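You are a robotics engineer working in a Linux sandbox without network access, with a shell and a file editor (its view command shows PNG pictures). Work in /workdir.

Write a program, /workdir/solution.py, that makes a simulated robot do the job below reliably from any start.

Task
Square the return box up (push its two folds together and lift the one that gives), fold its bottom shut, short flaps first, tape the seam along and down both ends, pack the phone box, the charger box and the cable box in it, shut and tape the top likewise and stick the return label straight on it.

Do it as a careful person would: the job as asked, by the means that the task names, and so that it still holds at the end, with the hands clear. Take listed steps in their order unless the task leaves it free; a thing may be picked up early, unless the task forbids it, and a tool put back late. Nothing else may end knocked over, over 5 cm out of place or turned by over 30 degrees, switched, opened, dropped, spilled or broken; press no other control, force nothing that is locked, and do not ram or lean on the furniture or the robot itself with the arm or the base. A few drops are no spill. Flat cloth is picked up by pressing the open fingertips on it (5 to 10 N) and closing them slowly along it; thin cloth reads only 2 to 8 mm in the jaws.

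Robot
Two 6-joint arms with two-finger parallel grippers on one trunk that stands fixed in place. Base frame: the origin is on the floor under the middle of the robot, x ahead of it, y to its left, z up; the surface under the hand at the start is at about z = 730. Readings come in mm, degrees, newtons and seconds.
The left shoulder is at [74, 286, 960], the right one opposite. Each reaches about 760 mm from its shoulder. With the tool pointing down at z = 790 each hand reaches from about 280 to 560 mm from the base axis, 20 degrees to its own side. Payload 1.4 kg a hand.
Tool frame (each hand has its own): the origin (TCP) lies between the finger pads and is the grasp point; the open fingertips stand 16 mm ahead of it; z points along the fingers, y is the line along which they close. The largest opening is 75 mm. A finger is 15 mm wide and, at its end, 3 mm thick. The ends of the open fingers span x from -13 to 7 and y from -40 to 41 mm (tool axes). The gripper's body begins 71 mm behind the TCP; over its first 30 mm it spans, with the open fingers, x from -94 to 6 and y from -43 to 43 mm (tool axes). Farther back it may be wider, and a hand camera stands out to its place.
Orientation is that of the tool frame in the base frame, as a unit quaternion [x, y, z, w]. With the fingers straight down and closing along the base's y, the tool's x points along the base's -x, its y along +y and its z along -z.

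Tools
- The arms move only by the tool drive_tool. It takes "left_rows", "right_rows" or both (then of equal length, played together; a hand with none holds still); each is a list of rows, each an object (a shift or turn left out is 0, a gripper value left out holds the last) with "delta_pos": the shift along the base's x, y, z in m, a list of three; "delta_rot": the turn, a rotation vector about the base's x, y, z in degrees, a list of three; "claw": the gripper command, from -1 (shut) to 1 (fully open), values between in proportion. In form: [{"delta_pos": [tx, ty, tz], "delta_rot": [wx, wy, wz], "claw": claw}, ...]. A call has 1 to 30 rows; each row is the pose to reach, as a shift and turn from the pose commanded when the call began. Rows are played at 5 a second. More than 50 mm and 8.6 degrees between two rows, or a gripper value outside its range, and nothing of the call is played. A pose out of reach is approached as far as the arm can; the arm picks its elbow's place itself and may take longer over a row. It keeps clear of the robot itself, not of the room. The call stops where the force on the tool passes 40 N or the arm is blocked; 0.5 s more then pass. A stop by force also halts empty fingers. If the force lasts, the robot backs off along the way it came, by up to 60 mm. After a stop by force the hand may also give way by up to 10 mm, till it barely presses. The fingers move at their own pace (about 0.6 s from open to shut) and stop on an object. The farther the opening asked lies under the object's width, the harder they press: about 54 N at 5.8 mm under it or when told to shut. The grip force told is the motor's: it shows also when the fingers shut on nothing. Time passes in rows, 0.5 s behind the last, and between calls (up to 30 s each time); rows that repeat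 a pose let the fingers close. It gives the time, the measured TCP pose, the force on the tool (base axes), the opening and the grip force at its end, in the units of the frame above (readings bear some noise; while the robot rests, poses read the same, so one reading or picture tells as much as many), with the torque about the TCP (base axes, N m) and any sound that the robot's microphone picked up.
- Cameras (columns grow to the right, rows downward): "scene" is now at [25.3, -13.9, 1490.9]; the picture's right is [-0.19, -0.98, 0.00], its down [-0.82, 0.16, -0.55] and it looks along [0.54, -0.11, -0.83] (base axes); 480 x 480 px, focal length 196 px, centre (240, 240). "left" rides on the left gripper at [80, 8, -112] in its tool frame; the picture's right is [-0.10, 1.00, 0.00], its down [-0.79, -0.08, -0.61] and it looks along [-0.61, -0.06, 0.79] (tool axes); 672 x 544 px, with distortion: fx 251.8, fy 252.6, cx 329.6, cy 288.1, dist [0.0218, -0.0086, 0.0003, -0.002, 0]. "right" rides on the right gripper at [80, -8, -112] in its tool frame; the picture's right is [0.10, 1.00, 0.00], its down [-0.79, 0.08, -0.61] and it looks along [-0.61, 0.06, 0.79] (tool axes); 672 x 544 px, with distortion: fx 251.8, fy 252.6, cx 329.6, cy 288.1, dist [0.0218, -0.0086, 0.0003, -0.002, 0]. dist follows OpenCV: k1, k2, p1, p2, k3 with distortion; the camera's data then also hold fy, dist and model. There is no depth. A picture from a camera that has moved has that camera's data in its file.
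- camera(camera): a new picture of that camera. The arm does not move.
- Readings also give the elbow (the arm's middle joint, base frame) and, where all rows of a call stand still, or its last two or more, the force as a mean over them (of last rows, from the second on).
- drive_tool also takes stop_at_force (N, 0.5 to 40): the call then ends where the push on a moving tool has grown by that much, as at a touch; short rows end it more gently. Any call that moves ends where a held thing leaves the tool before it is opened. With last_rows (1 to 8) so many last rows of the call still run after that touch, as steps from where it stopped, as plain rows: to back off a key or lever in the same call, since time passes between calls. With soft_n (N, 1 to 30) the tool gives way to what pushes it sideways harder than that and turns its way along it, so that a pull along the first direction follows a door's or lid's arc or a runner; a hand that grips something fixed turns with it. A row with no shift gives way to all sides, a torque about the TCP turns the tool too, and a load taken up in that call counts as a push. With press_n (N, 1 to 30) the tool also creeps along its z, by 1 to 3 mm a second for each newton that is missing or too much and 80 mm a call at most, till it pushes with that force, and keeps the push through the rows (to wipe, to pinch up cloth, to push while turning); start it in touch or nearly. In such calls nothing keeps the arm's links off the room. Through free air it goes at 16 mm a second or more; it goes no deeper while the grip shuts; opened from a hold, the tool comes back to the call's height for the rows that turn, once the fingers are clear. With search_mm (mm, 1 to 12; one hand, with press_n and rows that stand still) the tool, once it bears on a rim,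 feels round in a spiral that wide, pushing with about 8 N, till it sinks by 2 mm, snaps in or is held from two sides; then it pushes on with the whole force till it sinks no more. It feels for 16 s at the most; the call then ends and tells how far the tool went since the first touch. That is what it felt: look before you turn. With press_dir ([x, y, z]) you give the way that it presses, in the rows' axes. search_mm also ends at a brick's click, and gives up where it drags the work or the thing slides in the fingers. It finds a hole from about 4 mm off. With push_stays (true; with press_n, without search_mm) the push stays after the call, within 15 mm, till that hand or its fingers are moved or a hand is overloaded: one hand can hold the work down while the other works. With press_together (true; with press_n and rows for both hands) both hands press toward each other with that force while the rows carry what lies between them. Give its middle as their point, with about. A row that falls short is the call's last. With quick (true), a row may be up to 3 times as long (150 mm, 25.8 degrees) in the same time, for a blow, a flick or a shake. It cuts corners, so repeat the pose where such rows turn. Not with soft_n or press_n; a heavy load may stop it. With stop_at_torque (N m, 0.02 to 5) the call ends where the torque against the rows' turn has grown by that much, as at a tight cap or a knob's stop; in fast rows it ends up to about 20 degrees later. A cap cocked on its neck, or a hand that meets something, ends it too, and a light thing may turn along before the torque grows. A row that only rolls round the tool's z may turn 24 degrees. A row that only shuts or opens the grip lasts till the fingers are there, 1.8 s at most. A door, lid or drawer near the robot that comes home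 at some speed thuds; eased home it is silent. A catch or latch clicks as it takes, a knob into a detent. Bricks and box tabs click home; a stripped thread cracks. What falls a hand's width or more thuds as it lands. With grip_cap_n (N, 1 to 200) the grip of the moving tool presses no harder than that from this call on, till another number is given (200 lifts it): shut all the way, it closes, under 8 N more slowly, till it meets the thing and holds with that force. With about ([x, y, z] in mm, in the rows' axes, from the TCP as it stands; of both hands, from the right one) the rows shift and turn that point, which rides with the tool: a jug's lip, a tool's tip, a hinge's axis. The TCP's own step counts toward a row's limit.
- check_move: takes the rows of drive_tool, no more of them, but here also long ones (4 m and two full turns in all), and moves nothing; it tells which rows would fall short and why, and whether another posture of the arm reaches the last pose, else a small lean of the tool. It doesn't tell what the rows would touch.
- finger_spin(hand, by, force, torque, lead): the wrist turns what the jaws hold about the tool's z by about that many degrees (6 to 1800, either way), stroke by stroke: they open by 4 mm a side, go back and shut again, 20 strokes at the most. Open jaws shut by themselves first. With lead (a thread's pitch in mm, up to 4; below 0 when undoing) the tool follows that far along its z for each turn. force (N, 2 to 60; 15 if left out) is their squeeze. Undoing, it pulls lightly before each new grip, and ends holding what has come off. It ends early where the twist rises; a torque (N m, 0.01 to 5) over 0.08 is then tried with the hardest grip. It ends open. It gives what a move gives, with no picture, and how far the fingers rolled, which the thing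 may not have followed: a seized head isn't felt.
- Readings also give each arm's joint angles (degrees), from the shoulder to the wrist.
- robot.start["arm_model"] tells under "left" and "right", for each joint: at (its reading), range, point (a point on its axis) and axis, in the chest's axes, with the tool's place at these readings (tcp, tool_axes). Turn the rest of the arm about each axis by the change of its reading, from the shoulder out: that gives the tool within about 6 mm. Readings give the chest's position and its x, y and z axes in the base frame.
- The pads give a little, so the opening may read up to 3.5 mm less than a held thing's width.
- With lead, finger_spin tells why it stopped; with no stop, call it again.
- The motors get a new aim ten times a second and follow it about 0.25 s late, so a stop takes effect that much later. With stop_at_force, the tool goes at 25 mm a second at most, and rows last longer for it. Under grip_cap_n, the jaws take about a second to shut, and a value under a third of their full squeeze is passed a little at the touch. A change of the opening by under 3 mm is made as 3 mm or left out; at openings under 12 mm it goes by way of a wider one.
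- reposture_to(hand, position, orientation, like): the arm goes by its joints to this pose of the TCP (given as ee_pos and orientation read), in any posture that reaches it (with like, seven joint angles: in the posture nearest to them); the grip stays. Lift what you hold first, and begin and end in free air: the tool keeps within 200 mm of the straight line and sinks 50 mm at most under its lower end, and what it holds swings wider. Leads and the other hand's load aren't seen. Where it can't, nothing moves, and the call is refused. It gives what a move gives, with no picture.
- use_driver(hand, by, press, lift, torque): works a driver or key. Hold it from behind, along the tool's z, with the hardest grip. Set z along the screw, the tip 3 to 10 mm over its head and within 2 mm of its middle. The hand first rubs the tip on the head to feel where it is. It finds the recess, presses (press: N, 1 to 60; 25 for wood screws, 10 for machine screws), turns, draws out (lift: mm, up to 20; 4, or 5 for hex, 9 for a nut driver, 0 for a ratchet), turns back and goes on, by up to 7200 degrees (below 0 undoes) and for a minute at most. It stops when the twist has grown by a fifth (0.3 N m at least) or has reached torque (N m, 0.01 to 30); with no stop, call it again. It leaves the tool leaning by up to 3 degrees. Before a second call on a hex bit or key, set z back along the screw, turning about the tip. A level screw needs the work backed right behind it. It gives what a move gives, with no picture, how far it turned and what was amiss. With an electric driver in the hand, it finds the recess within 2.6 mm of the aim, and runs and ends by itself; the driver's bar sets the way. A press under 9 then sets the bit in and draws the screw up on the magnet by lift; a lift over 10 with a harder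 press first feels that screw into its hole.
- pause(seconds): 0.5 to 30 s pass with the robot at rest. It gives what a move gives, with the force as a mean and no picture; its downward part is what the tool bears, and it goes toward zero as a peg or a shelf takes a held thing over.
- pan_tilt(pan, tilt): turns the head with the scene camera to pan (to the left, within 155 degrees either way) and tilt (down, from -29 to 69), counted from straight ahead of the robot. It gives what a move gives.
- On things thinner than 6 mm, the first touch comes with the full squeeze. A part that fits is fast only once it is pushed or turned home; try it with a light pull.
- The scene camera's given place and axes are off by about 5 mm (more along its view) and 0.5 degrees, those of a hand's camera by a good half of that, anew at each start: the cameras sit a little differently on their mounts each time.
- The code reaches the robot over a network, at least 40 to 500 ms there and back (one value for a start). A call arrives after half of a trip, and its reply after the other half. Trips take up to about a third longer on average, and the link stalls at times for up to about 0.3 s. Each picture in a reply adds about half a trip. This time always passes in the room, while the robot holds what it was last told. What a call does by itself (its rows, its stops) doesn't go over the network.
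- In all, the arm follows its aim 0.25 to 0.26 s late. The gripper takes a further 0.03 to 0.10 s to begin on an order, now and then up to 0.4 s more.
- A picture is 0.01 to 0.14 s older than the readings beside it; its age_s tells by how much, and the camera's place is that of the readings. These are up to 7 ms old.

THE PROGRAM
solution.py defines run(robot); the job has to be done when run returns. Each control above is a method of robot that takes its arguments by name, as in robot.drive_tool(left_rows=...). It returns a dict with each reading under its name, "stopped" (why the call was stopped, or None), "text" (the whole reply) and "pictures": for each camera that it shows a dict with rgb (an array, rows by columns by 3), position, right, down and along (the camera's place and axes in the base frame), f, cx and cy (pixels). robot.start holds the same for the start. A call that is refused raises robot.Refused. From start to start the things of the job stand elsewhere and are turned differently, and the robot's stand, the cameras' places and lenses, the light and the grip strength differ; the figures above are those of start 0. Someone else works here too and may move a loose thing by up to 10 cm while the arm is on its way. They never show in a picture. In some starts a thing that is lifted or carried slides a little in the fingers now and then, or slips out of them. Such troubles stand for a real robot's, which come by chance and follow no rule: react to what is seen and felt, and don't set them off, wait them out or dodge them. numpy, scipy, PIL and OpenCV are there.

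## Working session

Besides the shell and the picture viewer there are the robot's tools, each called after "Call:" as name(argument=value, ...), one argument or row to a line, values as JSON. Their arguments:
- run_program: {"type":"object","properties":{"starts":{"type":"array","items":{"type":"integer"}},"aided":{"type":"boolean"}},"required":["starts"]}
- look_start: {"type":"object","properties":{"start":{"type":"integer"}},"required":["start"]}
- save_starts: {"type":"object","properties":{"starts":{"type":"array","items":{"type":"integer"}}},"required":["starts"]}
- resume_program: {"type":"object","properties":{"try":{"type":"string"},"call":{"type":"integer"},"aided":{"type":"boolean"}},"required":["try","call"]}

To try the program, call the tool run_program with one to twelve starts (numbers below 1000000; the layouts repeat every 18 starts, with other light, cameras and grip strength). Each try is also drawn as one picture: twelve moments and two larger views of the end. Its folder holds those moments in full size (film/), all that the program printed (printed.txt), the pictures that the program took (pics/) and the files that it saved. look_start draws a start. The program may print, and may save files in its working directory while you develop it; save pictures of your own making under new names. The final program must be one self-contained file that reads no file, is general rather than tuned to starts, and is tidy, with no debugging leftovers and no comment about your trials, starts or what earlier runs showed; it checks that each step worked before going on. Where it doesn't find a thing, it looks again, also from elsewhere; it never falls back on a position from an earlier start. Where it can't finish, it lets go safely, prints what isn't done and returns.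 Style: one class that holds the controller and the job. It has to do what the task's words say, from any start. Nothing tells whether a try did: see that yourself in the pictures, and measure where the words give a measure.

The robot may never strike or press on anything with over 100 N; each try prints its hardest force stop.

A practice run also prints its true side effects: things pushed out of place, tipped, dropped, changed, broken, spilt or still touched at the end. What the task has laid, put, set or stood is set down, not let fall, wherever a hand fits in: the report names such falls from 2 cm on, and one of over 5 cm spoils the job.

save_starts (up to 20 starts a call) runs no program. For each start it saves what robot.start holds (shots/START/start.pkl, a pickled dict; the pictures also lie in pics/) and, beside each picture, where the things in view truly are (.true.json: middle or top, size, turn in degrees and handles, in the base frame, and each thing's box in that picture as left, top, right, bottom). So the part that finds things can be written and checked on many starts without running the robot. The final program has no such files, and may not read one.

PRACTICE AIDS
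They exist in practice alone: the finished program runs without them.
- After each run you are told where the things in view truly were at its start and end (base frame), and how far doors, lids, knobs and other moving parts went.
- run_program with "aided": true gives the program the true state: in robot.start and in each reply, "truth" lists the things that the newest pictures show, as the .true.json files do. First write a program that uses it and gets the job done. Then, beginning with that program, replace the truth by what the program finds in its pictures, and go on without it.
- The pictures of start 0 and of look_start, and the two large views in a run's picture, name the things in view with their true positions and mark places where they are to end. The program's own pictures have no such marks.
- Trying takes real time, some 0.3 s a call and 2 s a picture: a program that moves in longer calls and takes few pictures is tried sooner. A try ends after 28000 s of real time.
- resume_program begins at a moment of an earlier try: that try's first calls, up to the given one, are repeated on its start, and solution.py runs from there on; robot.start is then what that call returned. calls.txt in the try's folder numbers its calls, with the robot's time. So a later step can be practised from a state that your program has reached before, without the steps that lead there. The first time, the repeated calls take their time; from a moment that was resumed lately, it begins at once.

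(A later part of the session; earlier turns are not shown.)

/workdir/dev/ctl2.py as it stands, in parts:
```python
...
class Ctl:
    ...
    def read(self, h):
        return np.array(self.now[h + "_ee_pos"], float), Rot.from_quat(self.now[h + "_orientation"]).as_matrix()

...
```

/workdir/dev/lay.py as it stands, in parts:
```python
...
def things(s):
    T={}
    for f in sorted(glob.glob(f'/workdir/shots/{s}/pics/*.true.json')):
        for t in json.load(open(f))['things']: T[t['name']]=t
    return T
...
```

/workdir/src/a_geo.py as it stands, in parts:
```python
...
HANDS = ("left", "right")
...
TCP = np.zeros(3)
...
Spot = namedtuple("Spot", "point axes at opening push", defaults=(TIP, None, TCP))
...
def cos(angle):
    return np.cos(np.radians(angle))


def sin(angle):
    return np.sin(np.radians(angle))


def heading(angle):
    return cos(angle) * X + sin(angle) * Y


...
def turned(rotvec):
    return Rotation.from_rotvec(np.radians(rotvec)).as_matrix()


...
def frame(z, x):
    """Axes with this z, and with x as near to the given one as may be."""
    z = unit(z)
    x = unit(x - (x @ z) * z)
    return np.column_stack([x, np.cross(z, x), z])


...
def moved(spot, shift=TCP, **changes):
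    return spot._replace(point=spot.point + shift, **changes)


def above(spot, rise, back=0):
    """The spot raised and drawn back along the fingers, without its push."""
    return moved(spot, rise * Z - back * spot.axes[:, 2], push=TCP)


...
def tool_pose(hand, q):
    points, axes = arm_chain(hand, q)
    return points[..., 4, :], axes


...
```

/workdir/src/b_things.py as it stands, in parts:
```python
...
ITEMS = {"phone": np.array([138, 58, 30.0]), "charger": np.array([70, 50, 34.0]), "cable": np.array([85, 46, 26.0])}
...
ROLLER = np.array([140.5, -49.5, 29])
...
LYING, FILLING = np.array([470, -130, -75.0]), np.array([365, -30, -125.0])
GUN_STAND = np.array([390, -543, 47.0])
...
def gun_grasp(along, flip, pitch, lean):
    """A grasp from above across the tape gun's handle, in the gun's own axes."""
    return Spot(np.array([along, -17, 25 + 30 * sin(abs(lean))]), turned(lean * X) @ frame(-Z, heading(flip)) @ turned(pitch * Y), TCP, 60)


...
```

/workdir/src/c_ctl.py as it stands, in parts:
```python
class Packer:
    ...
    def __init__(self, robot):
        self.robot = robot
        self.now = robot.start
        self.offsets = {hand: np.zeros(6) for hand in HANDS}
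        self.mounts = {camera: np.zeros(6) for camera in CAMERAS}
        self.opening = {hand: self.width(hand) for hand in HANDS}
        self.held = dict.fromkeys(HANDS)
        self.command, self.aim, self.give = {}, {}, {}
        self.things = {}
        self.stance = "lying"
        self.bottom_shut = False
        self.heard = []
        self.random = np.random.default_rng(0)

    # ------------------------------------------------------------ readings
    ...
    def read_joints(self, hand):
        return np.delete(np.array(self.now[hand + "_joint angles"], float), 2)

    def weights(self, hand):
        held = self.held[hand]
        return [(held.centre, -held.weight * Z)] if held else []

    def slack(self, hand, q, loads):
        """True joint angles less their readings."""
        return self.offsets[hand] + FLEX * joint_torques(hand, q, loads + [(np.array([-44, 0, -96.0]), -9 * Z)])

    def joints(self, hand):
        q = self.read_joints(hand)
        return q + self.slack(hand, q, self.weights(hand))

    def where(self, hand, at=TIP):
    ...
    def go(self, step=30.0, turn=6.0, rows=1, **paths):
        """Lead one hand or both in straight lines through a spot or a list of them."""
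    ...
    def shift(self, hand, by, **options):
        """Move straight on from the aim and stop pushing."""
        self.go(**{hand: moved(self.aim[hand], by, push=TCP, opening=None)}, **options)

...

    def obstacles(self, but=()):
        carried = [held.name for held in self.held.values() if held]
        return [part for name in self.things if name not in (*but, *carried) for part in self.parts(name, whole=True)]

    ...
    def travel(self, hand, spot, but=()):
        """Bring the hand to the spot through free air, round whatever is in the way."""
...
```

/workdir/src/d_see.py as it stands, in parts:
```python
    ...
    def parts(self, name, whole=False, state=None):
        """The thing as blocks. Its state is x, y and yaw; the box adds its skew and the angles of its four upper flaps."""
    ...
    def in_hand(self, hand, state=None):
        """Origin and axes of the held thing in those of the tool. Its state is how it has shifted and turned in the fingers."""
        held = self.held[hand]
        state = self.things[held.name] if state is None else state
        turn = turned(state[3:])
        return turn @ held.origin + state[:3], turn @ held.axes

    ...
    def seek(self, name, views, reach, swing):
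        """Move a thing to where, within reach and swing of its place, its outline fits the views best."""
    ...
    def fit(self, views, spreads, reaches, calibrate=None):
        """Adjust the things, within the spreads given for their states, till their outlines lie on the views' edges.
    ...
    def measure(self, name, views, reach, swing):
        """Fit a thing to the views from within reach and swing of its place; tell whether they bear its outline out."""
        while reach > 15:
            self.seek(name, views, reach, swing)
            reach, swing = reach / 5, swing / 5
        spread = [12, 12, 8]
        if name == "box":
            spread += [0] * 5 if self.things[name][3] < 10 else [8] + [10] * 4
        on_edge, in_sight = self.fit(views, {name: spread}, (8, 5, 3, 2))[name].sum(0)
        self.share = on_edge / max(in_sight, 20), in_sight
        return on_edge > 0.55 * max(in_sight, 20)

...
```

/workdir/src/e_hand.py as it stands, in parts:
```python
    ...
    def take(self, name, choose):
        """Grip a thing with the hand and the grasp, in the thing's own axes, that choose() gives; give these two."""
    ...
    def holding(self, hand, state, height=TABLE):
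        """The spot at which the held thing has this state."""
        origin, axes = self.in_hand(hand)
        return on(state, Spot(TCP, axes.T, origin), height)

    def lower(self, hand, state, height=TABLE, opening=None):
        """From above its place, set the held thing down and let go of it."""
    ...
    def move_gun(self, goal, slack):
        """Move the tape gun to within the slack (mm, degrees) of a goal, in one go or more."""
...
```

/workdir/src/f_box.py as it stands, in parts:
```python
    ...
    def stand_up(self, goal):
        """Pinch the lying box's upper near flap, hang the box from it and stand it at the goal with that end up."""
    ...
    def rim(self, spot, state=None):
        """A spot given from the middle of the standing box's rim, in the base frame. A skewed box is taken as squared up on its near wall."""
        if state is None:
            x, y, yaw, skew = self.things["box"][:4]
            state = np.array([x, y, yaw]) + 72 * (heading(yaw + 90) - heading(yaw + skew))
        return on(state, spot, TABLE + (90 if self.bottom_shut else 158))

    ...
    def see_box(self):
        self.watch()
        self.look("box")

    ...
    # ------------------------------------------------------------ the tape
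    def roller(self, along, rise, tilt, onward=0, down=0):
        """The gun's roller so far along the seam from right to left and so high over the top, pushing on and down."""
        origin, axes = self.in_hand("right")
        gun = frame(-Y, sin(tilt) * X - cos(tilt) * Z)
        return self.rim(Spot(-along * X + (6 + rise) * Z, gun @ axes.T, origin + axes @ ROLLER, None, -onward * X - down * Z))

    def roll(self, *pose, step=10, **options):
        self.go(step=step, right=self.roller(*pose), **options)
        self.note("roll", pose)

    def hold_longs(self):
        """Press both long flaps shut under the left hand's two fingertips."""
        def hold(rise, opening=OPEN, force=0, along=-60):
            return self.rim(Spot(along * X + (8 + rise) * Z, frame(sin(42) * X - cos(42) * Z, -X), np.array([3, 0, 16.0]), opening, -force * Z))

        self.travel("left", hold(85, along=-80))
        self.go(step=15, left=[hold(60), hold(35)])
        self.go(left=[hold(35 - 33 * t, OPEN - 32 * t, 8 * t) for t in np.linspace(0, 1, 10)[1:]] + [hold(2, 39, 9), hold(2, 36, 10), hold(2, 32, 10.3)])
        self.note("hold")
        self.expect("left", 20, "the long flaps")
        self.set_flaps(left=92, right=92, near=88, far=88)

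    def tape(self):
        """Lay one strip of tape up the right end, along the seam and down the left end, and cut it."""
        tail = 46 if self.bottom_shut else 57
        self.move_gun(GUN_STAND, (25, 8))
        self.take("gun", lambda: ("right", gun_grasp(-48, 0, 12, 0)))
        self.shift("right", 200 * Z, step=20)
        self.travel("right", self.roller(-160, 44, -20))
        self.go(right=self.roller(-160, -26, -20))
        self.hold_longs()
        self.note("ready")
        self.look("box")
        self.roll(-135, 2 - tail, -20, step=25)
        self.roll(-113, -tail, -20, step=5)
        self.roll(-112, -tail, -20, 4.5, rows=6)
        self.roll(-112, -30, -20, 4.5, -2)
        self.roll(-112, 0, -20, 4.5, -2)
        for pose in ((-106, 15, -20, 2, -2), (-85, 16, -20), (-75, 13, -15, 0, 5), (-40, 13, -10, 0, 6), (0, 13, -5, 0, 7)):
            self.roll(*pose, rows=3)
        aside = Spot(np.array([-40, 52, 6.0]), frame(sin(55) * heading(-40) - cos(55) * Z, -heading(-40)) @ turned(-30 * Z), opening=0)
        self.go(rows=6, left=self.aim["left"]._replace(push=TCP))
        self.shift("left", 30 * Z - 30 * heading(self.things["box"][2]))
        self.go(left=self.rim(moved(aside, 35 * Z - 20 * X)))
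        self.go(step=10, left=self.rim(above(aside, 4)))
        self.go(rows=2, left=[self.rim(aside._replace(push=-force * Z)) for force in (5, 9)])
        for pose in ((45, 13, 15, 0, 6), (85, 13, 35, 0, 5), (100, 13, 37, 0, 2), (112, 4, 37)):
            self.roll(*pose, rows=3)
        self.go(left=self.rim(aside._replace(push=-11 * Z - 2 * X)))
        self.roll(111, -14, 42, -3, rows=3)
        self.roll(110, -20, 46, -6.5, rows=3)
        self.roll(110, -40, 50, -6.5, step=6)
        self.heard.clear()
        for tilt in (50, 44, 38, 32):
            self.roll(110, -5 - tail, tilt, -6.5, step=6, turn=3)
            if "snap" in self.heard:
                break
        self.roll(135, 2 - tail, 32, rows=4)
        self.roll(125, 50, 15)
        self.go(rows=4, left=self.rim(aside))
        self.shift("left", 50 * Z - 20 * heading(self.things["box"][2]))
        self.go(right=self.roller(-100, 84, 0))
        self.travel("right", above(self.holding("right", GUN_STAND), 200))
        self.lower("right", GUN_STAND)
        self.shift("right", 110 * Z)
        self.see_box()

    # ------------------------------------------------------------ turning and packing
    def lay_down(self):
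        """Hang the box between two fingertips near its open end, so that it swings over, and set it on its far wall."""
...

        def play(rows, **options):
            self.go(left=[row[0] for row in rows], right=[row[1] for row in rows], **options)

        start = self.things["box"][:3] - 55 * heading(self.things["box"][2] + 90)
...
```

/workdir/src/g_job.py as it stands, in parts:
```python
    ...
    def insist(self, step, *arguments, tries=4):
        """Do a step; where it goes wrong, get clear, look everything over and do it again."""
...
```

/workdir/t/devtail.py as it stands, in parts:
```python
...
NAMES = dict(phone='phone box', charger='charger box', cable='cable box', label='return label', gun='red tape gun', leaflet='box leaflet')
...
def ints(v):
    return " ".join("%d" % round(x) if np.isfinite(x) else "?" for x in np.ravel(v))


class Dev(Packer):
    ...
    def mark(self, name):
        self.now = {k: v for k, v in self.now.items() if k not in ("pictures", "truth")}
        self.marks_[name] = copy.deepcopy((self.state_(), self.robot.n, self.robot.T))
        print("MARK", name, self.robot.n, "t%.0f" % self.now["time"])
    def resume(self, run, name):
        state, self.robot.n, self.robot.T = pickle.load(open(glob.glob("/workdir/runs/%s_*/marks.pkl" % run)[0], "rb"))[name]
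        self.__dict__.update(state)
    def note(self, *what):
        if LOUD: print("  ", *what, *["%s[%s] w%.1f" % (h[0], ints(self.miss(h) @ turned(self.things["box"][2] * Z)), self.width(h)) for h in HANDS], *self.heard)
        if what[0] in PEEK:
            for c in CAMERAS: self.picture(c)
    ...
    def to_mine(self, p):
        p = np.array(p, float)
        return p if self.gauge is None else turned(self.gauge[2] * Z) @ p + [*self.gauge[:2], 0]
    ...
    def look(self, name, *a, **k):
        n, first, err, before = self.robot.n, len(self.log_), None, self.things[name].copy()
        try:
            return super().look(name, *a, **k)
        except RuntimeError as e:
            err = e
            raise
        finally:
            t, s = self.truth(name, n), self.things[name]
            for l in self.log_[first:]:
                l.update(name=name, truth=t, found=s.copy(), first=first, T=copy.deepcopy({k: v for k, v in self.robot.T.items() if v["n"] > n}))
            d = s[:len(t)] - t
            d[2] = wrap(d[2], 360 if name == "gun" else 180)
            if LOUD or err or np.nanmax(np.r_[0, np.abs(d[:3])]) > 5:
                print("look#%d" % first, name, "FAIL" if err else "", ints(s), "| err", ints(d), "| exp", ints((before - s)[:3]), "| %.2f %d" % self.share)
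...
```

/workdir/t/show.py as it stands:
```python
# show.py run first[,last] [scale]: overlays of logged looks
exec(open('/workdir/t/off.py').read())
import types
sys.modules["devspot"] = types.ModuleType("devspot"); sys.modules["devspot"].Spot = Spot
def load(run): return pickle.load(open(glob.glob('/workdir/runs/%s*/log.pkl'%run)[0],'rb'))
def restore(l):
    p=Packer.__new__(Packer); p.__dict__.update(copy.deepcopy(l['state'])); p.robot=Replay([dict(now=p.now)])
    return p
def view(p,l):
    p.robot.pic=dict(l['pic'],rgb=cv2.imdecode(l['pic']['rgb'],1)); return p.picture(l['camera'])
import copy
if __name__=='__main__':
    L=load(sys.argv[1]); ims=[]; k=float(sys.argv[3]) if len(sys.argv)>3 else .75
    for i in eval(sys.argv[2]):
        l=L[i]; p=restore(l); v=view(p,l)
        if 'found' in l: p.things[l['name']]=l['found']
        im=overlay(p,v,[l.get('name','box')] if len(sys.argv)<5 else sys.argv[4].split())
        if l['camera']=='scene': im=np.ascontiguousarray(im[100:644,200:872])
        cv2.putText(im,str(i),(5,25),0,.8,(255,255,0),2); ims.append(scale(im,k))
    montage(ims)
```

View /workdir/tmp/a.png

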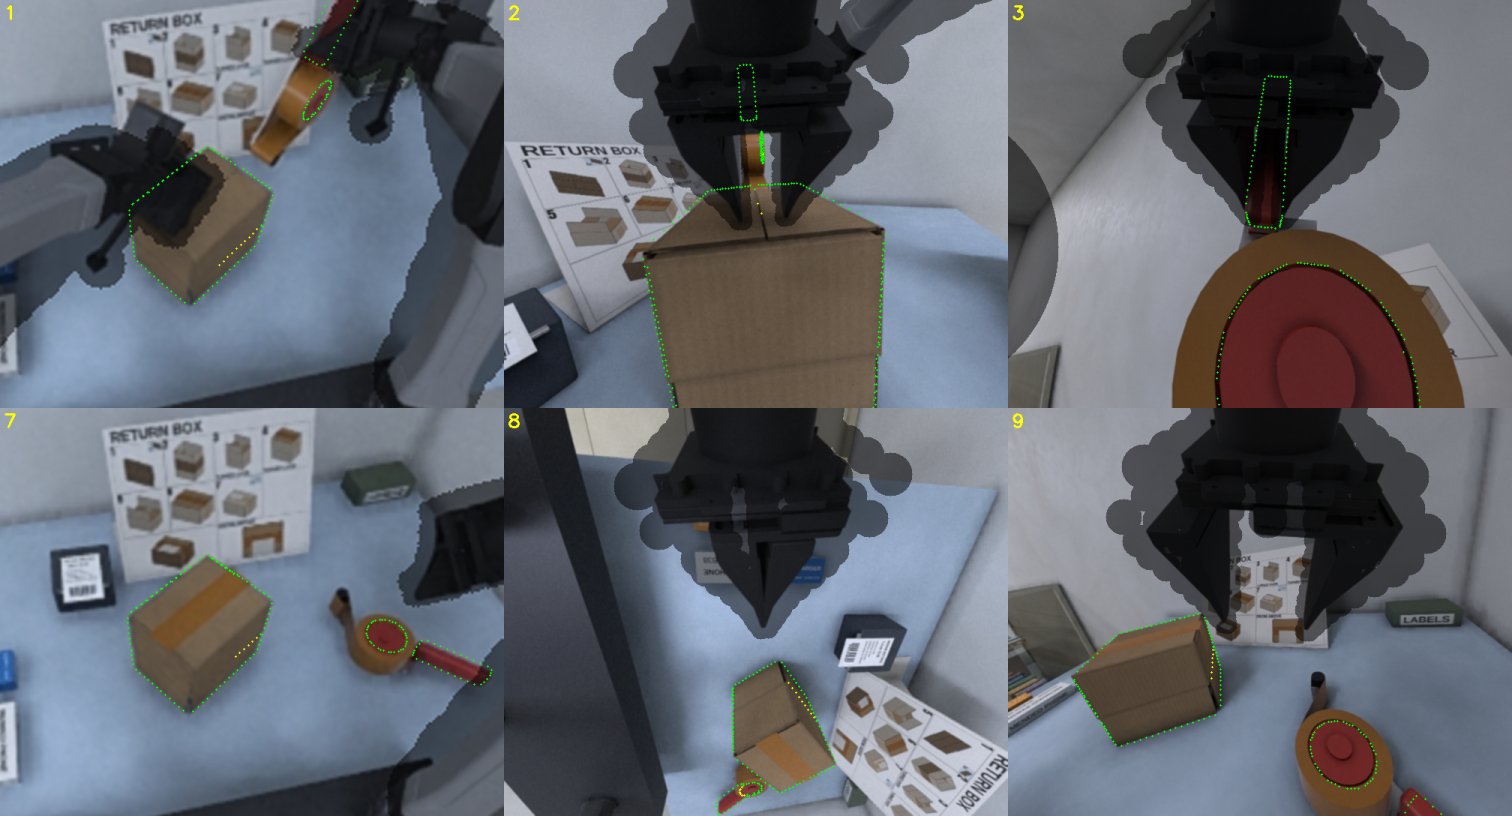

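```bash
cd /workdir && sed -n 236,260p dev/lib.py; sed -n 286,318p dev/lib.py; sed -n 434,486p dev/lib.py; sed -n 579,600p dev/lib.py; grep -l "roll" runs/*/printed.txt | tail -8
```

```text
    c.go(h, p + 200 * Z, step=20)

def gpoint(c, a):
    return c.mem["gun"][0] + c.mem["gun"][1] @ a

def gunat(c, pos, th, d=Y):
    gz = np.cross(Z, d)
    gx = -(Z * np.cos(np.radians(th)) + d * np.sin(np.radians(th)))
    R = np.column_stack([gx, np.cross(gz, gx), gz]) @ c.mem["gun"][1].T
    return np.asarray(pos, float) - R @ gpoint(c, ROLLER), R

def gunshow(c, tag, d=Y):
    p, R = c.pose("right")
    G = R @ c.mem["gun"][1]
    print(tag, "roller", (p + R @ gpoint(c, ROLLER)).round(0), "th %.1f side %.1f" % (np.degrees(np.arctan2(-G[:, 0] @ d, -G[2, 0])), np.degrees(np.arcsin(G[2, 2]))),
          "F", (c.felt("right", gpoint(c, ROLLER))).round(1), "w", c.now["right_gripper_width"])

def guntruth(c):
    p, R = c.pose("right")
    t = c.T["red tape gun"]
    print("  gun off", (np.array(t["centre"]) - p - R @ gpoint(c, np.zeros(3))).round(0), "handle off", (np.array(t["handles"][0]) - p - R @ gpoint(c, np.array([-93, -16, 0.]))).round(0), [k for k in c.T if "tape" in k and "gun" not in k])

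def holdpose(m, u, w, s=-60, dz=2, tilt=42):
    t = np.radians(tilt)
    return at(m + s * u + (8 + dz) * Z, frame(u * np.sin(t) - Z * np.cos(t), -u), np.array([3., 0, 16]))
def roll(c, m, u, a, z, th, F=(0, 0), **kw):
    """roller to a along the travel and z over the top, with the force F on it (along the travel, up)"""
    d = -u
    top = m + 6 * Z
    c.loads["right"] = [(gpoint(c, GCOM), -5.0 * Z), (gpoint(c, ROLLER), F[0] * d + F[1] * Z)]
    kw.setdefault("step", 10)
    return c.go("right", *gunat(c, top + a * d + z * Z, th, d), about=gpoint(c, ROLLER), **kw)

def rshow(c, m, u, tag):
    p, R = c.pose("right")
    G = R @ c.mem["gun"][1]
    r = p + R @ gpoint(c, ROLLER) - m - 6 * Z
    W = ik("right", *c.read("right")) - ik("right", *c.cmd["right"]) - c.defl("right", ik("right", p, R), p, R, [(gpoint(c, GCOM), -5.0 * Z)])
    q = ik("right", p, R)
    J = np.array([torque("right", q, p + R @ gpoint(c, ROLLER), e) for e in (-u, Z, np.cross(u, Z))]).T
    k = 1 / np.array([.5, .7, .7, .07, .07, .07])
    F = np.linalg.lstsq(J * k[:, None], np.radians(W) * STIFF * k, rcond=None)[0]
    print(tag, "a %.0f z %.0f side %.0f th %.0f" % (-r @ u, r[2], r @ np.cross(u, Z), np.degrees(np.arctan2(G[:, 0] @ u, -G[2, 0]))), "F", F.round(1), "w", c.now["right_gripper_width"])

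def peek(c, h, cam, target, claw=1):
    best = max(((margin(h, *c.look_pose(h, np.array(cam, float), target, rot(np.array(target) - cam, r) @ Z, off)) - .1 * abs(r), r, off) for r in range(-90, 91, 15) for off in (-15, -5, 5, 15, 25)))
    c.swing(h, *c.look_pose(h, np.array(cam, float), target, rot(np.array(target) - cam, best[1]) @ Z, best[2]), claw)

def holdlongs(c, m, u, w, F=18):
    c.by("left", -30 * u + 70 * Z)
    c.swing("left", *holdpose(m, u, w, s=-80, dz=85), 1)
    c.go("left", *holdpose(m, u, w, dz=60), step=20)
    c.go("left", *holdpose(m, u, w, dz=35), step=10)
    P = c.line(c.aim["left"], *holdpose(m, u, w), n=9)
    c.play({"left": [P[i][:2] + (1 - .85 * i / 8, [(TIP, 8 * (i + 1) / 9 * Z)]) for i in range(9)] + [P[-1][:2] + (k, [(TIP, f * Z)]) for k, f in ((.05, 9), (-.05, 10), (-.15, F))]})
    c.show("hold", ["left"]); print("  dp", np.linalg.norm(c.read("left")[0] - c.cmd["left"][0]))

def longs2(c, m, u, w, beta=25, rho=54):
def tape(c, m, u, w, part):
    if part == 0:
        roll(c, m, u, -135, -55, -20, step=25)
        roll(c, m, u, -113, -57, -20, step=5); rshow(c, m, u, "touch")
        roll(c, m, u, -112, -57, -20, (-4.5, 0), n=6); rshow(c, m, u, "press")
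        roll(c, m, u, -112, -30, -20, (-4.5, -2)); rshow(c, m, u, "up")
        roll(c, m, u, -112, 0, -20, (-4.5, -2)); rshow(c, m, u, "up"); boxpose(c)
        roll(c, m, u, -106, 15, -20, (-2, -2), n=3)
        roll(c, m, u, -85, 16, -20, (0, 0), n=3); rshow(c, m, u, "corner")
        roll(c, m, u, -75, 13, -15, (0, 5), n=3); rshow(c, m, u, "down")
        roll(c, m, u, -40, 13, -10, (0, 6))
        roll(c, m, u, 0, 13, -5, (0, 7)); rshow(c, m, u, "top"); boxpose(c)
    if part == 1:
        c.loads["left"] = []
        c.grip("left", None, 6)
        c.by("left", -30 * u + 30 * Z)
        taz = np.degrees(np.arctan2(u[1], u[0])) - 40
        R = frame(dirn(taz) * np.sin(np.radians(55)) - Z * np.cos(np.radians(55)), -dirn(taz)) @ rot(Z, -30)
        p = m + 6 * Z - 40 * u + 52 * w
        c.go("left", *at(p + 35 * Z - 20 * u, R), -1)
        c.go("left", *at(p + 4 * Z, R), step=10)
        for F in (5, 9):
            c.play({"left": [at(p, R) + (None, [(TIP, F * Z)])]})
        c.show("hold2", ["left"]); boxpose(c)
        roll(c, m, u, 45, 13, 15, (0, 6))
        roll(c, m, u, 85, 13, 35, (0, 5)); rshow(c, m, u, "top"); boxpose(c)
    if part == 2:
        roll(c, m, u, 100, 13, 37, (0, 2), n=3); rshow(c, m, u, "edge")
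        roll(c, m, u, 112, 4, 37, (0, 0), n=3); rshow(c, m, u, "round")
        c.play({"left": [c.aim["left"] + (None, [(TIP, 11 * Z + 2 * u)])]})
        roll(c, m, u, 111, -14, 42, (3, 0), n=3); rshow(c, m, u, "round")
        roll(c, m, u, 110, -20, 46, (6.5, 0), n=3); rshow(c, m, u, "wall"); boxpose(c)
        roll(c, m, u, 110, -40, 50, (6.5, 0), step=6); rshow(c, m, u, "wall")
        roll(c, m, u, 110, -62, 50, (6.5, 0), step=6); rshow(c, m, u, "wall"); boxpose(c)
        for th in (44, 38, 32):
            roll(c, m, u, 110, -62, th, (6.5, 0), turn=3); rshow(c, m, u, "cut")
            if "snap" in c.now.get("heard", ""): break
        roll(c, m, u, 135, -55, 32, n=4)
        roll(c, m, u, 125, 50, 15); boxpose(c)

def putgun(c, g, G):
    h = "right"
    R = G @ c.mem["gun"][1].T
    p = g - R @ c.mem["gun"][0]
    c.loads[h] = [(gpoint(c, GCOM), -5.0 * Z)]
    c.swing(h, p + 200 * Z, R)
    c.go(h, p + 25 * Z, step=25)
    c.go(h, p + 2 * Z, step=8)
    c.loads[h] = []
    c.go(h, p, n=4)
    c.grip(h, 0.6)
    c.go(h, p + 110 * Z)

def labeltool(d, pitch, side=1):
    z = d * np.cos(np.radians(pitch)) - Z * np.sin(np.radians(pitch))
    return frame(z, side * np.cross(Z, d))

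def labelshow(c, tag):
    t = c.T["return label"]
    p, R = c.pose("left")
    print(tag, {k: v for k, v in t.items() if k not in ("name", "box")}, "in tool", (R.T @ (np.array(t["centre"]) - p)).round(0), "w", c.now["left_gripper_width"], "F", c.felt("left").round(1))
runs/007_start7/printed.txt
runs/008_start7/printed.txt
runs/009_start7/printed.txt
runs/010_start7/printed.txt
runs/040_start7/printed.txt
runs/096_start7/printed.txt
```

```bash
cd /workdir && for f in $(grep -l "^cut" runs/*/printed.txt | tail -4); do echo $f; grep -E "^(touch|press|up|corner|down|top|edge|round|wall|cut|hold|  gun)" $f | cut -c1-110 | head -32; done
```

```text
runs/067_start7/printed.txt
hold l [ 422. -125.  913.] err [ 1. -4. 11.] F [-0.8  1.5 10.1] w 36.9
hold l [ 420. -124.  902.] err [-1. -2. -0.] F [ 0.1  0.1 12.6] w 36.9
  gun off [-5. -1. -3.] handle off [-6. -2. -2.] []
touch a -116 z -53 side -1 th -20 F [-0.4  0.9  1.6] w 21.9
press a -112 z -54 side -2 th -20 F [-4.7  1.3  0.3] w 21.9
up a -111 z -22 side -3 th -20 F [-4.7  0.2  0. ] w 21.9
up a -65 z 21 side 8 th -27 F [-1.4  0.6  0.7] w 21.9
corner a -87 z 20 side -2 th -20 F [-0.3  1.5  0.9] w 21.9
down a -83 z 13 side -2 th -14 F [-0.5  5.6  0.6] w 21.9
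top a -9 z 13 side -2 th -4 F [-0.5  7.3  0.5] w 21.9
hold2 l [ 477. -104.  903.] err [4. 1. 9.] F [-0.1  1.8  9.8] w 0.0
top a 84 z 15 side 1 th 35 F [0.  4.8 0.2] w 21.9
edge a 103 z 7 side -0 th 42 F [-1.  -2.6 -2.4] w 21.9
round a 103 z 7 side 0 th 41 F [ -5.3 -13.6  -8.7] w 21.9
round a 102 z -3 side -2 th 41 F [ -3.  -12.2  -8.2] w 21.9
wall a 98 z -13 side 2 th 42 F [ -1.  -12.4  -7.6] w 21.9
wall a 99 z -44 side 0 th 42 F [ -1.6 -12.7  -8.5] w 21.9
cut a 100 z -45 side 0 th 35 F [  0.3 -12.8  -8.7] w 21.9
cut a 97 z -44 side -1 th 27 F [  2.5 -11.5  -7.9] w 21.9
cut a 100 z -43 side -2 th 21 F [ 5.5 -7.4 -4.7] w 21.9
runs/069_start7/printed.txt
edge a 103 z 7 side 3 th 36 F [ 0.   0.2 -0.5] w 21.9
round a 116 z 8 side -1 th 36 F [ 0.4 -0.1  0.5] w 21.9
round a 104 z -2 side -0 th 42 F [1.3 0.1 0.2] w 21.9
wall a 102 z -10 side 1 th 45 F [ 3.5 -0.  -0. ] w 21.9
wall a 103 z -32 side 3 th 49 F [ 3.4 -0.8  0.1] w 21.9
wall a 103 z -55 side 1 th 49 F [ 3.5 -0.2 -0. ] w 21.9
cut a 102 z -55 side 0 th 43 F [4.2 1.8 0.5] w 21.9
cut a 104 z -54 side -0 th 37 F [4.2 1.3 0.9] w 21.9
cut a 103 z -50 side -6 th 31 F [4.  2.  0.7] w 21.9
cut a 105 z -43 side -13 th 25 F [3.9 2.5 0.1] w 21.9
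runs/070_start7/printed.txt
edge a 103 z 6 side 3 th 36 F [-0.1  0.1 -0.7] w 21.9
round a 114 z 9 side -2 th 36 F [ 0.2 -0.5 -0.1] w 21.9
round a 103 z 2 side -3 th 42 F [2.7 1.5 0.4] w 21.9
wall a 101 z -9 side 2 th 47 F [5.6 0.  0.3] w 21.9
wall a 101 z -31 side 1 th 51 F [ 5.5  0.3 -0.2] w 21.9
wall a 101 z -53 side 0 th 51 F [ 5.3  0.3 -0.5] w 21.9
cut a 101 z -54 side 1 th 45 F [6.3 1.6 0.8] w 21.9
cut a 101 z -54 side 1 th 40 F [6.2 1.7 1.2] w 21.9
runs/082_start7/printed.txt
hold l [ 425. -122.  834.] err [ 2. -1.  1.] F [ 0.4 -0.1  9.9] w 32.1
  gun off [-5. -1. -3.] handle off [-5. -2. -3.] []
touch a -115 z -54 side -2 th -20 F [-0.3  1.3  0.9] w 21.9
press a -111 z -54 side -1 th -20 F [-4.6  1.2  0.9] w 21.9
up a -110 z -23 side -4 th -20 F [-4.4 -0.3  0.2] w 21.9
up a -68 z 18 side 2 th -27 F [-0.7  0.2 -2.6] w 21.9
corner a -87 z 21 side -4 th -20 F [-0.2  1.4  0.3] w 21.9
down a -82 z 12 side -3 th -14 F [-0.2  5.1 -0.3] w 21.9
top a -9 z 12 side -2 th -4 F [-0.5  6.4 -0.1] w 21.9
hold2 l [ 479. -104.  834.] err [ 4. -0.  9.] F [-0.2  1.6  9.6] w 0.0
top a 83 z 14 side 2 th 35 F [0.2 5.1 0.6] w 21.9
edge a 103 z 8 side 1 th 36 F [-0.4 -0.2 -1.2] w 21.9
round a 113 z 8 side -3 th 37 F [-0.2 -0.6 -0.7] w 21.9
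round a 105 z -3 side -4 th 43 F [2.4 0.7 0.2] w 21.9
wall a 102 z -13 side 2 th 47 F [ 5.4 -0.7 -0.1] w 21.9
wall a 103 z -34 side 1 th 51 F [ 4.9 -1.2 -0.8] w 21.9
wall a 103 z -54 side -0 th 51 F [ 5.3 -0.2 -0.7] w 21.9
cut a 103 z -54 side -1 th 45 F [6.  1.1 0.3] w 21.9
cut a 103 z -54 side -1 th 40 F [6.4 1.9 1.6] w 21.9
```

```bash
cd /workdir/t && cat > t11.py <<'E'
exec(open('show.py').read().split("if __name__")[0])
L=load('096')
for idx in ([3],[6],[1],[2],[1,2],[1,2,3]):
    p=restore(L[idx[0]]); vs=[view(p,L[i]) for i in idx]
    t=p.fit(vs,{'gun':[5,1.5,4,1,3,1]},(16,10,6,4,3,2))
    o,a=p.in_hand('right'); o0,a0=p.in_hand('right',np.zeros(6))
    pos,ax=tool_pose('right',p.joints('right'))
    print(idx,p.things['gun'],t['gun'].tolist(),'roller shift (uwz)',(ax@((o+a@ROLLER)-(o0+a0@ROLLER)))@turned(p.things['box'][2]*Z),[v.nudge for v in vs][-1])
l=L[4]; T=l['T']; g=T['red tape gun']; print(g)
p=restore(L[6]); G=p.gauge
pos,ax=tool_pose('right',p.joints('right')); o,a=p.in_hand('right')
mine=lambda q: turned(G[2]*Z)@np.array(q)+[*G[:2],0]
print((mine(g['centre'])-(pos+ax@(o+a@(29*Z))))@turned(p.things['box'][2]*Z), (mine(g['handles'][0])-(pos+ax@(o+a@np.array([-93,-16,29.]))))@turned(p.things['box'][2]*Z))
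E
python3 t11.py
```

```text
[3] [-0.42  0.43  0.96 -0.03 -0.3   0.24] [[50.0, 78.0]] roller shift (uwz) [-1.04  2.03  0.75] [-0.27  0.01 -0.1   0.   -0.02 -0.01]
[6] [-0.26  0.51  1.18 -0.07 -0.03  0.15] [[53.0, 78.0]] roller shift (uwz) [-0.96  1.27  0.46] [-0.33  0.03 -0.11 -0.   -0.03 -0.01]
[1] [ 1.7  -0.04 -1.85  0.11  1.17  0.03] [[37.0, 43.0]] roller shift (uwz) [-0.37 -5.95 -1.17] [-0.02 -0.02  0.    0.   -0.   -0.  ]
[2] [ 1.19  0.03 -2.61  0.15  1.63  0.05] [[27.0, 64.0]] roller shift (uwz) [-0.24 -8.08 -0.47] [ 0.25 -0.    0.    0.    0.09 -0.02]
[1, 2] [ 1.79  0.05 -2.83  0.17  1.4   0.08] [[37.0, 42.0], [29.0, 64.0]] roller shift (uwz) [-0.53 -7.63 -0.96] [ 0.26 -0.01  0.01  0.    0.09 -0.02]
[1, 2, 3] [ 0.24  0.46  0.98 -0.18  0.85  0.25] [[25.0, 46.0], [23.0, 64.0], [47.0, 75.0]] roller shift (uwz) [-1.37 -1.97  0.25] [-0.24  0.5  -0.87  0.01 -0.04 -0.03]
{'name': 'red tape gun', 'centre': [599.0, -388.0, 998.0], 'size': [307.0, 125.0, 58.0], 'yaw': 117.0, 'tilt': 92, 'foot_top_z': [832.0, 1165.0], 'handles': [[604.0, -402.0, 1092.0]], 'n': 238}
[ 2.27 -2.54  5.28] [ 0.82 -4.87  6.27]
```

```bash
cd /workdir && python3 - <<'E'
import re
def sub(f,a,b,n=1):
    s=open(f).read(); assert a in s,(f,a); open(f,'w').write(s.replace(a,b,n))
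sub('src/c_ctl.py','''        q = self.read_joints(hand)
        return q + self.slack(hand, q, self.weights(hand))
''','''        q, aim = self.read_joints(hand), self.aim[hand]
        return q + self.slack(hand, q, self.weights(hand) + [(aim.at, -aim.push)])
''')
sub('src/c_ctl.py','''        self.heard = []
''','''        self.heard = []
        self.trim = np.zeros(3)
''')
s=open('src/f_box.py').read()
a=s.index('    def roller(self'); b=s.index('    def hold_longs')
s=s[:a]+'''    def roller(self, along, rise, tilt, onward=0, down=0):
        """The gun's roller so far along the seam from right to left and so high over the top, pushing on and down."""
        origin, axes = self.in_hand("right")
        gun = frame(-Y, sin(tilt) * X - cos(tilt) * Z)
        return self.rim(Spot(self.trim - along * X + (6 + rise) * Z, gun @ axes.T, origin + axes @ ROLLER, None, -onward * X - down * Z))

    def roll(self, *pose, feel=TCP, step=10, **options):
        """Lead the roller on and steer it over the seam. Along feel it bears on the box, which tells where that face is."""
        self.go(step=step, right=self.roller(*pose), **options)
        miss = self.miss("right") @ turned(self.things["box"][2] * Z)
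        self.note("roll", pose, self.trim.round())
        self.trim += np.clip(miss * feel - 0.6 * (miss + self.trim) * Y, -10, 10)

'''+s[b:]
a=s.index('    def tape(self)'); b=s.index('    # ------------------------------------------------------------ turning and packing')
s=s[:a]+'''    def tape(self):
        """Lay one strip of tape up the right end, along the seam and down the left end, and cut it."""
        tail = 46 if self.bottom_shut else 57
        self.move_gun(GUN_STAND, (25, 8))
        self.take("gun", lambda: ("right", gun_grasp(-48, 0, 12, 0)))
        self.shift("right", 200 * Z, step=20)
        self.trim[:] = 0
        self.travel("right", self.roller(-160, 44, -20))
        self.go(right=self.roller(-160, -26, -20))
        self.hold_longs()
        self.note("ready")
        self.look("gun", ["right"])
        self.look("box", ["scene", "left"])
        self.roll(-135, 2 - tail, -20, step=25)
        self.roll(-120, -tail, -20, rows=3)
        self.roll(-112, -tail, -20, 4.5, rows=8, feel=X)
        for pose in ((-112, -30, -20, 4.5, -1), (-112, -14, -20, 4, -1), (-111, 0, -20, 2.5, -0.5), (-107, 9, -20, 2, 1), (-99, 13, -18, 1.5, 3.5)):
            self.roll(*pose, rows=4)
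        self.roll(-80, 13, -15, 1, 5.5, rows=4, feel=Z)
        for pose in ((-40, 13, -10, 1, 6), (0, 13, -5, 1, 7)):
            self.roll(*pose, rows=3)
        aside = Spot(np.array([-40, 52, 6.0]), frame(sin(55) * heading(-40) - cos(55) * Z, -heading(-40)) @ turned(-30 * Z), opening=0)
        self.go(rows=6, left=self.aim["left"]._replace(push=TCP))
        self.shift("left", 30 * Z - 30 * heading(self.things["box"][2]))
        self.go(left=self.rim(moved(aside, 35 * Z - 20 * X)))
        self.go(step=10, left=self.rim(above(aside, 4)))
        self.go(rows=2, left=[self.rim(aside._replace(push=-force * Z)) for force in (5, 9)])
        self.roll(45, 13, 15, 0, 6)
        self.roll(82, 13, 35, 0, 5, feel=Z)
        self.go(left=self.rim(aside._replace(push=-11 * Z - 2 * X)))
        for pose in ((100, 13, 37, 0, 3), (112, 4, 38, 0, 1.5), (113, -12, 42, -1, 1.5), (111, -20, 46, -4, 1.5)):
            self.roll(*pose, rows=3)
        self.roll(111, -30, 50, -6, 1.5, step=6)
        self.roll(111, -tail, 50, -6.5, 1.5, step=6)
        self.heard.clear()
        for tilt in (44, 38, 32):
            self.roll(110, -tail, tilt, -6.5, 1.2, turn=3)
            if "snap" in self.heard:
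                break
        self.roll(135, 2 - tail, 32, rows=4)
        self.roll(125, 50, 15)
        self.go(rows=4, left=self.rim(aside))
        self.shift("left", 50 * Z - 20 * heading(self.things["box"][2]))
        self.go(right=self.roller(-100, 84, 0))
        self.travel("right", above(self.holding("right", GUN_STAND), 200))
        self.lower("right", GUN_STAND)
        self.shift("right", 110 * Z)
        self.see_box()

'''+s[b:]
s=s.replace('''        def play(rows, **options):
            self.go(left=[row[0] for row in rows], right=[row[1] for row in rows], **options)
''','''        def play(pairs, **options):
            self.go(left=[pair[0] for pair in pairs], right=[pair[1] for pair in pairs], **options)
''')
open('src/f_box.py','w').write(s)
sub('src/d_see.py','''        while reach > 15:
            self.seek(name, views, reach, swing)
            reach, swing = reach / 5, swing / 5
        spread = [12, 12, 8]
        if name == "box":
            spread += [0] * 5 if self.things[name][3] < 10 else [8] + [10] * 4
        on_edge, in_sight = self.fit(views, {name: spread}, (8, 5, 3, 2))[name].sum(0)
''','''        spread, spans = [12, 12, 8], (8, 5, 3, 2)
        if name in self.carried():
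            spread, spans = np.array([5, 1, 4, 1, 3, 1]) * reach / 24, (reach / 2, reach / 3, reach / 5, *spans)
        elif name == "box":
            spread += [0] * 5 if self.things[name][3] < 10 else [8] + [10] * 4
        while reach > 15 and name not in self.carried():
            self.seek(name, views, reach, swing)
            reach, swing = reach / 5, swing / 5
        on_edge, in_sight = self.fit(views, {name: spread}, spans)[name].sum(0)
''')
sub('src/c_ctl.py','''    def obstacles(self, but=()):
        carried = [held.name for held in self.held.values() if held]
        return [part for name in self.things if name not in (*but, *carried) for''','''    def carried(self):
        return [held.name for held in self.held.values() if held]

    def obstacles(self, but=()):
        return [part for name in self.things if name not in (*but, *self.carried()) for''')
sub('t/devtail.py','''        self.__dict__.update(state)
''','''        self.__dict__.update(state)
''')
sub('t/devtail.py','''            d = s[:len(t)] - t
''','''            if name in self.carried():
                t = self.robot.T.get(NAMES[name]); c = self.parts(name, True)
                h = next(h for h in HANDS if self.held[h] and self.held[h].name == name)
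                o, a = self.in_hand(h); pos, ax = tool_pose(h, self.joints(h))
                mid = pos + ax @ (o + a @ (Z * (29 if name == "gun" else ITEMS[name][2] / 2)))
                print("inhand#%d" % first, name, "FAIL" if err else "", s, "true-mine uwz", ints((self.to_mine(t["centre"]) - mid) @ turned(self.things["box"][2] * Z)) if t else "?", "| %.2f %d" % self.share)
                t = s = before = np.zeros(3)
            d = s[:len(t)] - t
''')
sub('t/devtail.py','''            if LOUD or err or np.nanmax''','''            if name in self.carried(): pass
            elif LOUD or err or np.nanmax''')
E
cat > t/s1.py <<'E'

RESUME, LOUD, RETRY, PEEK = ("095", "creased"), True, False, ()
def script(p):
    p.insist(p.tape); p.mark("taped")
    p.lay_down(); p.mark("lying")
    p.stand_up(FILLING); p.mark("upright")
E
./mk s1
```

```text
1596 solution.py
```

Call:
resume_program(
  try="095_start7",
  call=222,
  aided=true,
)

```text
start 7: the program ran to its end; ended at 613 s after 57 calls; force stops 0; side effects: none; picture: runs/097_start7/film.png
truly, at the start (base frame, mm): return box middle [505.0, -211.0, 732.0], turned -106.0 degrees; phone box middle [645.0, 193.0, 745.0], turned 156.0 degrees; return box inside top [467.0, -199.0, 803.0], turned -106.0 degrees; charger box middle [359.0, 53.0, 747.0], turned -37.0 degrees; cable box middle [525.0, 16.0, 743.0], turned -146.0 degrees; return label middle [647.0, 22.0, 805.0], turned -92.0 degrees; return box front bottom flap middle [427.0, -188.0, 732.0], turned to 0.0 degrees (shut 90.0, open 0.0); return box left bottom flap middle [438.0, -165.0, 738.0], turned to 0.0 degrees (shut 90.0, open 0.0); return box back bottom flap middle [388.0, -322.0, 741.0], turned to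 0.0 degrees (shut 90.0, open 0.0); return box left wall middle [512.0, -187.0, 738.0], turned to 2.0 degrees (shut 90.0, open 0.0); return box back wall middle [466.0, -345.0, 741.0], turned to 178.0 degrees (shut 90.0, open 0.0); return box left top flap middle [587.0, -209.0, 738.0], turned to 0.0 degrees (shut 90.0, open 0.0); return box front top flap middle [583.0, -234.0, 732.0], turned to 0.0 degrees (shut 90.0, open 0.0); return box back top flap middle [544.0, -368.0, 741.0], turned to 0.0 degrees (shut 90.0, open 0.0); label feeder middle [673.0, 21.0, 767.0], turned -92.0 degrees
truly, at the end (base frame, mm): return box middle [411.0, -215.0, 846.0], turned -54.0 degrees; phone box middle [357.0, 201.0, 745.0], turned 180.0 degrees; return box inside top [469.0, -172.0, 886.0], turned -54.0 degrees; charger box middle [500.0, 197.0, 747.0], turned 0.0 degrees; cable box middle [332.0, 288.0, 743.0], turned -1.0 degrees; return label middle [647.0, 22.0, 805.0], turned -92.0 degrees; return box left wall middle [411.0, -94.0, 846.0], turned to 89.9 degrees (shut 90.0, open 0.0); return box left bottom flap middle [432.0, -123.0, 888.0], turned to 89.9 degrees (shut 90.0, open 0.0); return box left top flap middle [411.0, -94.0, 769.0], turned to 0.0 degrees (shut 90.0, open 0.0); return box front bottom flap middle [440.0, -193.0, 892.0], turned to 90.3 degrees (shut 90.0, open 0.0); return box back bottom flap middle [498.0, -151.0, 892.0], turned to 90.3 degrees (shut 90.0, open 0.0); return box front top flap middle [411.0, -215.0, 765.0], turned to 0.5 degrees (shut 90.0, open 0.0); return box back wall middle [527.0, -129.0, 846.0], turned to 90.1 degrees (shut 90.0, open 0.0); return box right bottom flap middle [505.0, -221.0, 888.0], turned to 89.9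 degrees (shut 90.0, open 0.0); red tape gun middle [384.0, -547.0, 759.0], turned 47.0 degrees; return box back top flap middle [527.0, -129.0, 765.0], turned to -0.5 degrees (shut 90.0, open 0.0)
truly, parts that move: return box front bottom flap turns from 90 (shut) to 0 (open) degrees: 0 at the start, 0 to 90.3 on the way, 90.3 at the end; return box left bottom flap turns from 90 (shut) to 0 (open) degrees: 0 at the start, 0 to 90 on the way, 89.9 at the end; return box back bottom flap turns from 90 (shut) to 0 (open) degrees: 0 at the start, 0 to 90.3 on the way, 90.3 at the end; return box left wall turns from 90 (shut) to 0 (open) degrees: 2 at the start, 2 to 89.9 on the way, 89.9 at the end; return box back wall turns from 90 (shut) to 0 (open) degrees: 178 at the start, 90.1 to 178 on the way, 90.1 at the end; return box left top flap turns from 90 (shut) to 0 (open) degrees: 0 at the start, 0 to 0 on the way, 0 at the end; return box front top flap turns from 90 (shut) to 0 (open) degrees: 0 at the start, 0 to 0.7 on the way, 0.5 at the end; return box back top flap turns from 90 (shut) to 0 (open) degrees: 0 at the start, -0.6 to 0.8 on the way, -0.5 at the end
w31.8 r[1 -1 9] w21.9
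inhand#1 gun  [-1.4  0.3  0.7 -0.   0.1  0.3] true-mine uwz 3 -3 5 | 0.66 74
look#2 box  464 -169 -54 92 92 92 88 89 | err 1 -2 2 2 2 2 -2 -1 | exp -2 2 -2 | 0.71 169
   roll (-135, -55, -20) [0. 0. 0.] l[4 0 2] w31.8 r[1 2 10] w21.9
   roll (-120, -57, -20) [ 0. -1.  0.] l[4 0 2] w31.8 r[1 0 2] w21.9
   roll (-112, -57, -20, 4.5) [ 0. -1.  0.] l[4 0 2] w31.8 r[-7 -1 5] w21.9
   roll (-112, -30, -20, 4.5, -1) [-7.  0.  0.] l[4 0 2] w31.8 r[-1 0 3] w21.9 rip
   roll (-112, -14, -20, 4, -1) [-7.  0.  0.] l[4 0 2] w31.8 r[-2 1 3] w21.9 rip rip
   roll (-111, 0, -20, 2.5, -0.5) [-7. -1.  0.] l[4 0 2] w31.8 r[-12 -2 6] w21.9 rip rip
   roll (-107, 9, -20, 2, 1) [-7.  1.  0.] l[4 0 2] w31.8 r[-27 -7 0] w21.9 rip rip
   roll (-99, 13, -18, 1.5, 3.5) [-7.  5.  0.] l[4 0 2] w31.8 r[-17 -6 -4] w21.9 rip rip
   roll (-80, 13, -15, 1, 5.5) [-7.  6.  0.] l[4 0 2] w31.8 r[-9 -6 -4] w21.9 rip rip rip
   roll (-40, 13, -10, 1, 6) [-7.  6. -4.] l[4 0 2] w31.8 r[-8 -4 -1] w21.9 rip rip rip rip
   roll (0, 13, -5, 1, 7) [-7.  5. -4.] l[4 0 2] w31.8 r[-6 -3 -1] w21.9 rip rip rip rip rip
   roll (45, 13, 15, 0, 6) [-7.  4. -4.] l[3 3 10] w0.0 r[0 -2 -2] w21.9 rip rip rip rip rip rip
   roll (82, 13, 35, 0, 5) [-7.  3. -4.] l[3 3 10] w0.0 r[-2 -4 -2] w21.9 rip rip rip rip rip rip rip
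   roll (100, 13, 37, 0, 3) [-7.  3. -6.] l[2 3 9] w0.0 r[-6 -6 -11] w21.9 rip rip rip rip rip rip rip
   roll (112, 4, 38, 0, 1.5) [-7.  5. -6.] l[2 3 9] w0.0 r[-4 -2 -4] w21.9 rip rip rip rip rip rip rip
   roll (113, -12, 42, -1, 1.5) [-7.  3. -6.] l[2 3 10] w0.0 r[5 -4 -1] w21.9 rip rip rip rip rip rip rip
   roll (111, -20, 46, -4, 1.5) [-7.  4. -6.] l[2 3 10] w0.0 r[6 -4 2] w21.9 rip rip rip rip rip rip rip
   roll (111, -30, 50, -6, 1.5) [-7.  4. -6.] l[2 3 10] w0.0 r[6 -3 2] w21.9 rip rip rip rip rip rip rip rip
   roll (111, -57, 50, -6.5, 1.5) [-7.  4. -6.] l[2 3 10] w0.0 r[6 -2 3] w21.9 rip rip rip rip rip rip rip rip rip
   roll (110, -57, 44, -6.5, 1.2) [-7.  3. -6.] l[2 3 11] w0.0 r[11 -5 2] w21.9
   roll (110, -57, 38, -6.5, 1.2) [-7.  4. -6.] l[2 3 11] w0.0 r[10 -6 2] w21.9 snap
   roll (135, -55, 32) [-7.  5. -6.] l[2 3 10] w0.0 r[-1 4 5] w21.9 snap
   roll (125, 50, 15) [-7. -0. -6.] l[2 3 10] w0.0 r[-1 6 5] w21.9 snap
look#4 box  469 -168 -54 91 92 92 93 94 | err 0 1 -1 1 2 2 3 4 | exp -5 -1 -1 | 0.93 296
MARK taped 278 t605
ERR 279 RuntimeError('the right hand cannot reach its aim') [('script', 1595), ('lay_down', 1367), ('travel', 577)]
end 279 t613 cpu 2
```

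```bash
cd /workdir && python3 t/show.py 097 '4,5,6' 1 'gun'; sed -n 1367p solution.py; sed -n 487,517p dev/lib.py
```

```text
            self.travel(hand, spot)
def pivot(c, m, u, w, to, az, F=5.0):
    """hang the bottom-up box between two fingertips so that it swings onto its far wall"""
    def hands(p, u, gap, load=0, bear=0):
        w = np.cross(Z, u)
        t = np.radians(74)
        RL = frame(u * np.sin(t) - Z * np.cos(t), -u)
        RR = frame(unit(w - Z) - 0.7 * u, -w - Z + 0.15 * u)
        a, b = np.array([-11., 0, 16]), np.array([-3., 37.5 * np.sign(RR[:, 1] @ u), 16])
        return {"left": at(p - (99 + gap) * u, RL, a) + (-1, [(a, -load * u - bear * Z)]),
                "right": at(p + (99 + gap) * u - 1.2 * max(0, gap - 8) * unit(w - Z), RR, b) + (1, [(b, load * u - bear * Z)])}
    def run(rows):
        c.play({h: [r[h] for r in rows] for h in HANDS})
    p0 = np.r_[(m - 55 * w)[:2], 832]
    H = hands(p0 + 60 * Z, u, 55)
    c.play({h: c.arc(h, c.aim[h], *H[h][:3]) for h in HANDS})
    run([hands(p0 + z * Z, u, g) for z, g in ((40, 45), (20, 35), (0, 25), (0, 15), (0, 8), (0, 2))])
    c.show("near")
    run([hands(p0, u, 0, F * k / 6) for k in range(1, 7)]); c.show("held"); boxpose(c, "held")
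    p1, u1 = np.r_[to, 730 + 130], dirn(az)
    def stage(k, z):
        p = p0 + (p1 - p0) * k; p[2] = z
        return hands(p, unit(u + (u1 - u) * k), 0, F, 0.65)
    path = lambda k: stage(k, np.interp(k, (0, .25, .5, .75, 1), (832, 872, 899, 912, 909)))
    for k0 in (0, .25, .5, .75):
        run([path(k) for k in np.linspace(k0, k0 + .25, 5)[1:]]); c.show("k%.2f" % k0); boxpose(c)
    for z0, z1 in ((909, 880), (880, 858)):
        run([stage(1, z) for z in np.linspace(z0, z1, 5)[1:]]); boxpose(c)
    run([hands(p1, u1, 0, F * k / 4) for k in (3, 2, 1, 0)] + [hands(p1, u1, 15), hands(p1 + 30 * Z, u1, 30), hands(p1 + 70 * Z, u1, 45)])
    return boxpose(c, "lying")
```

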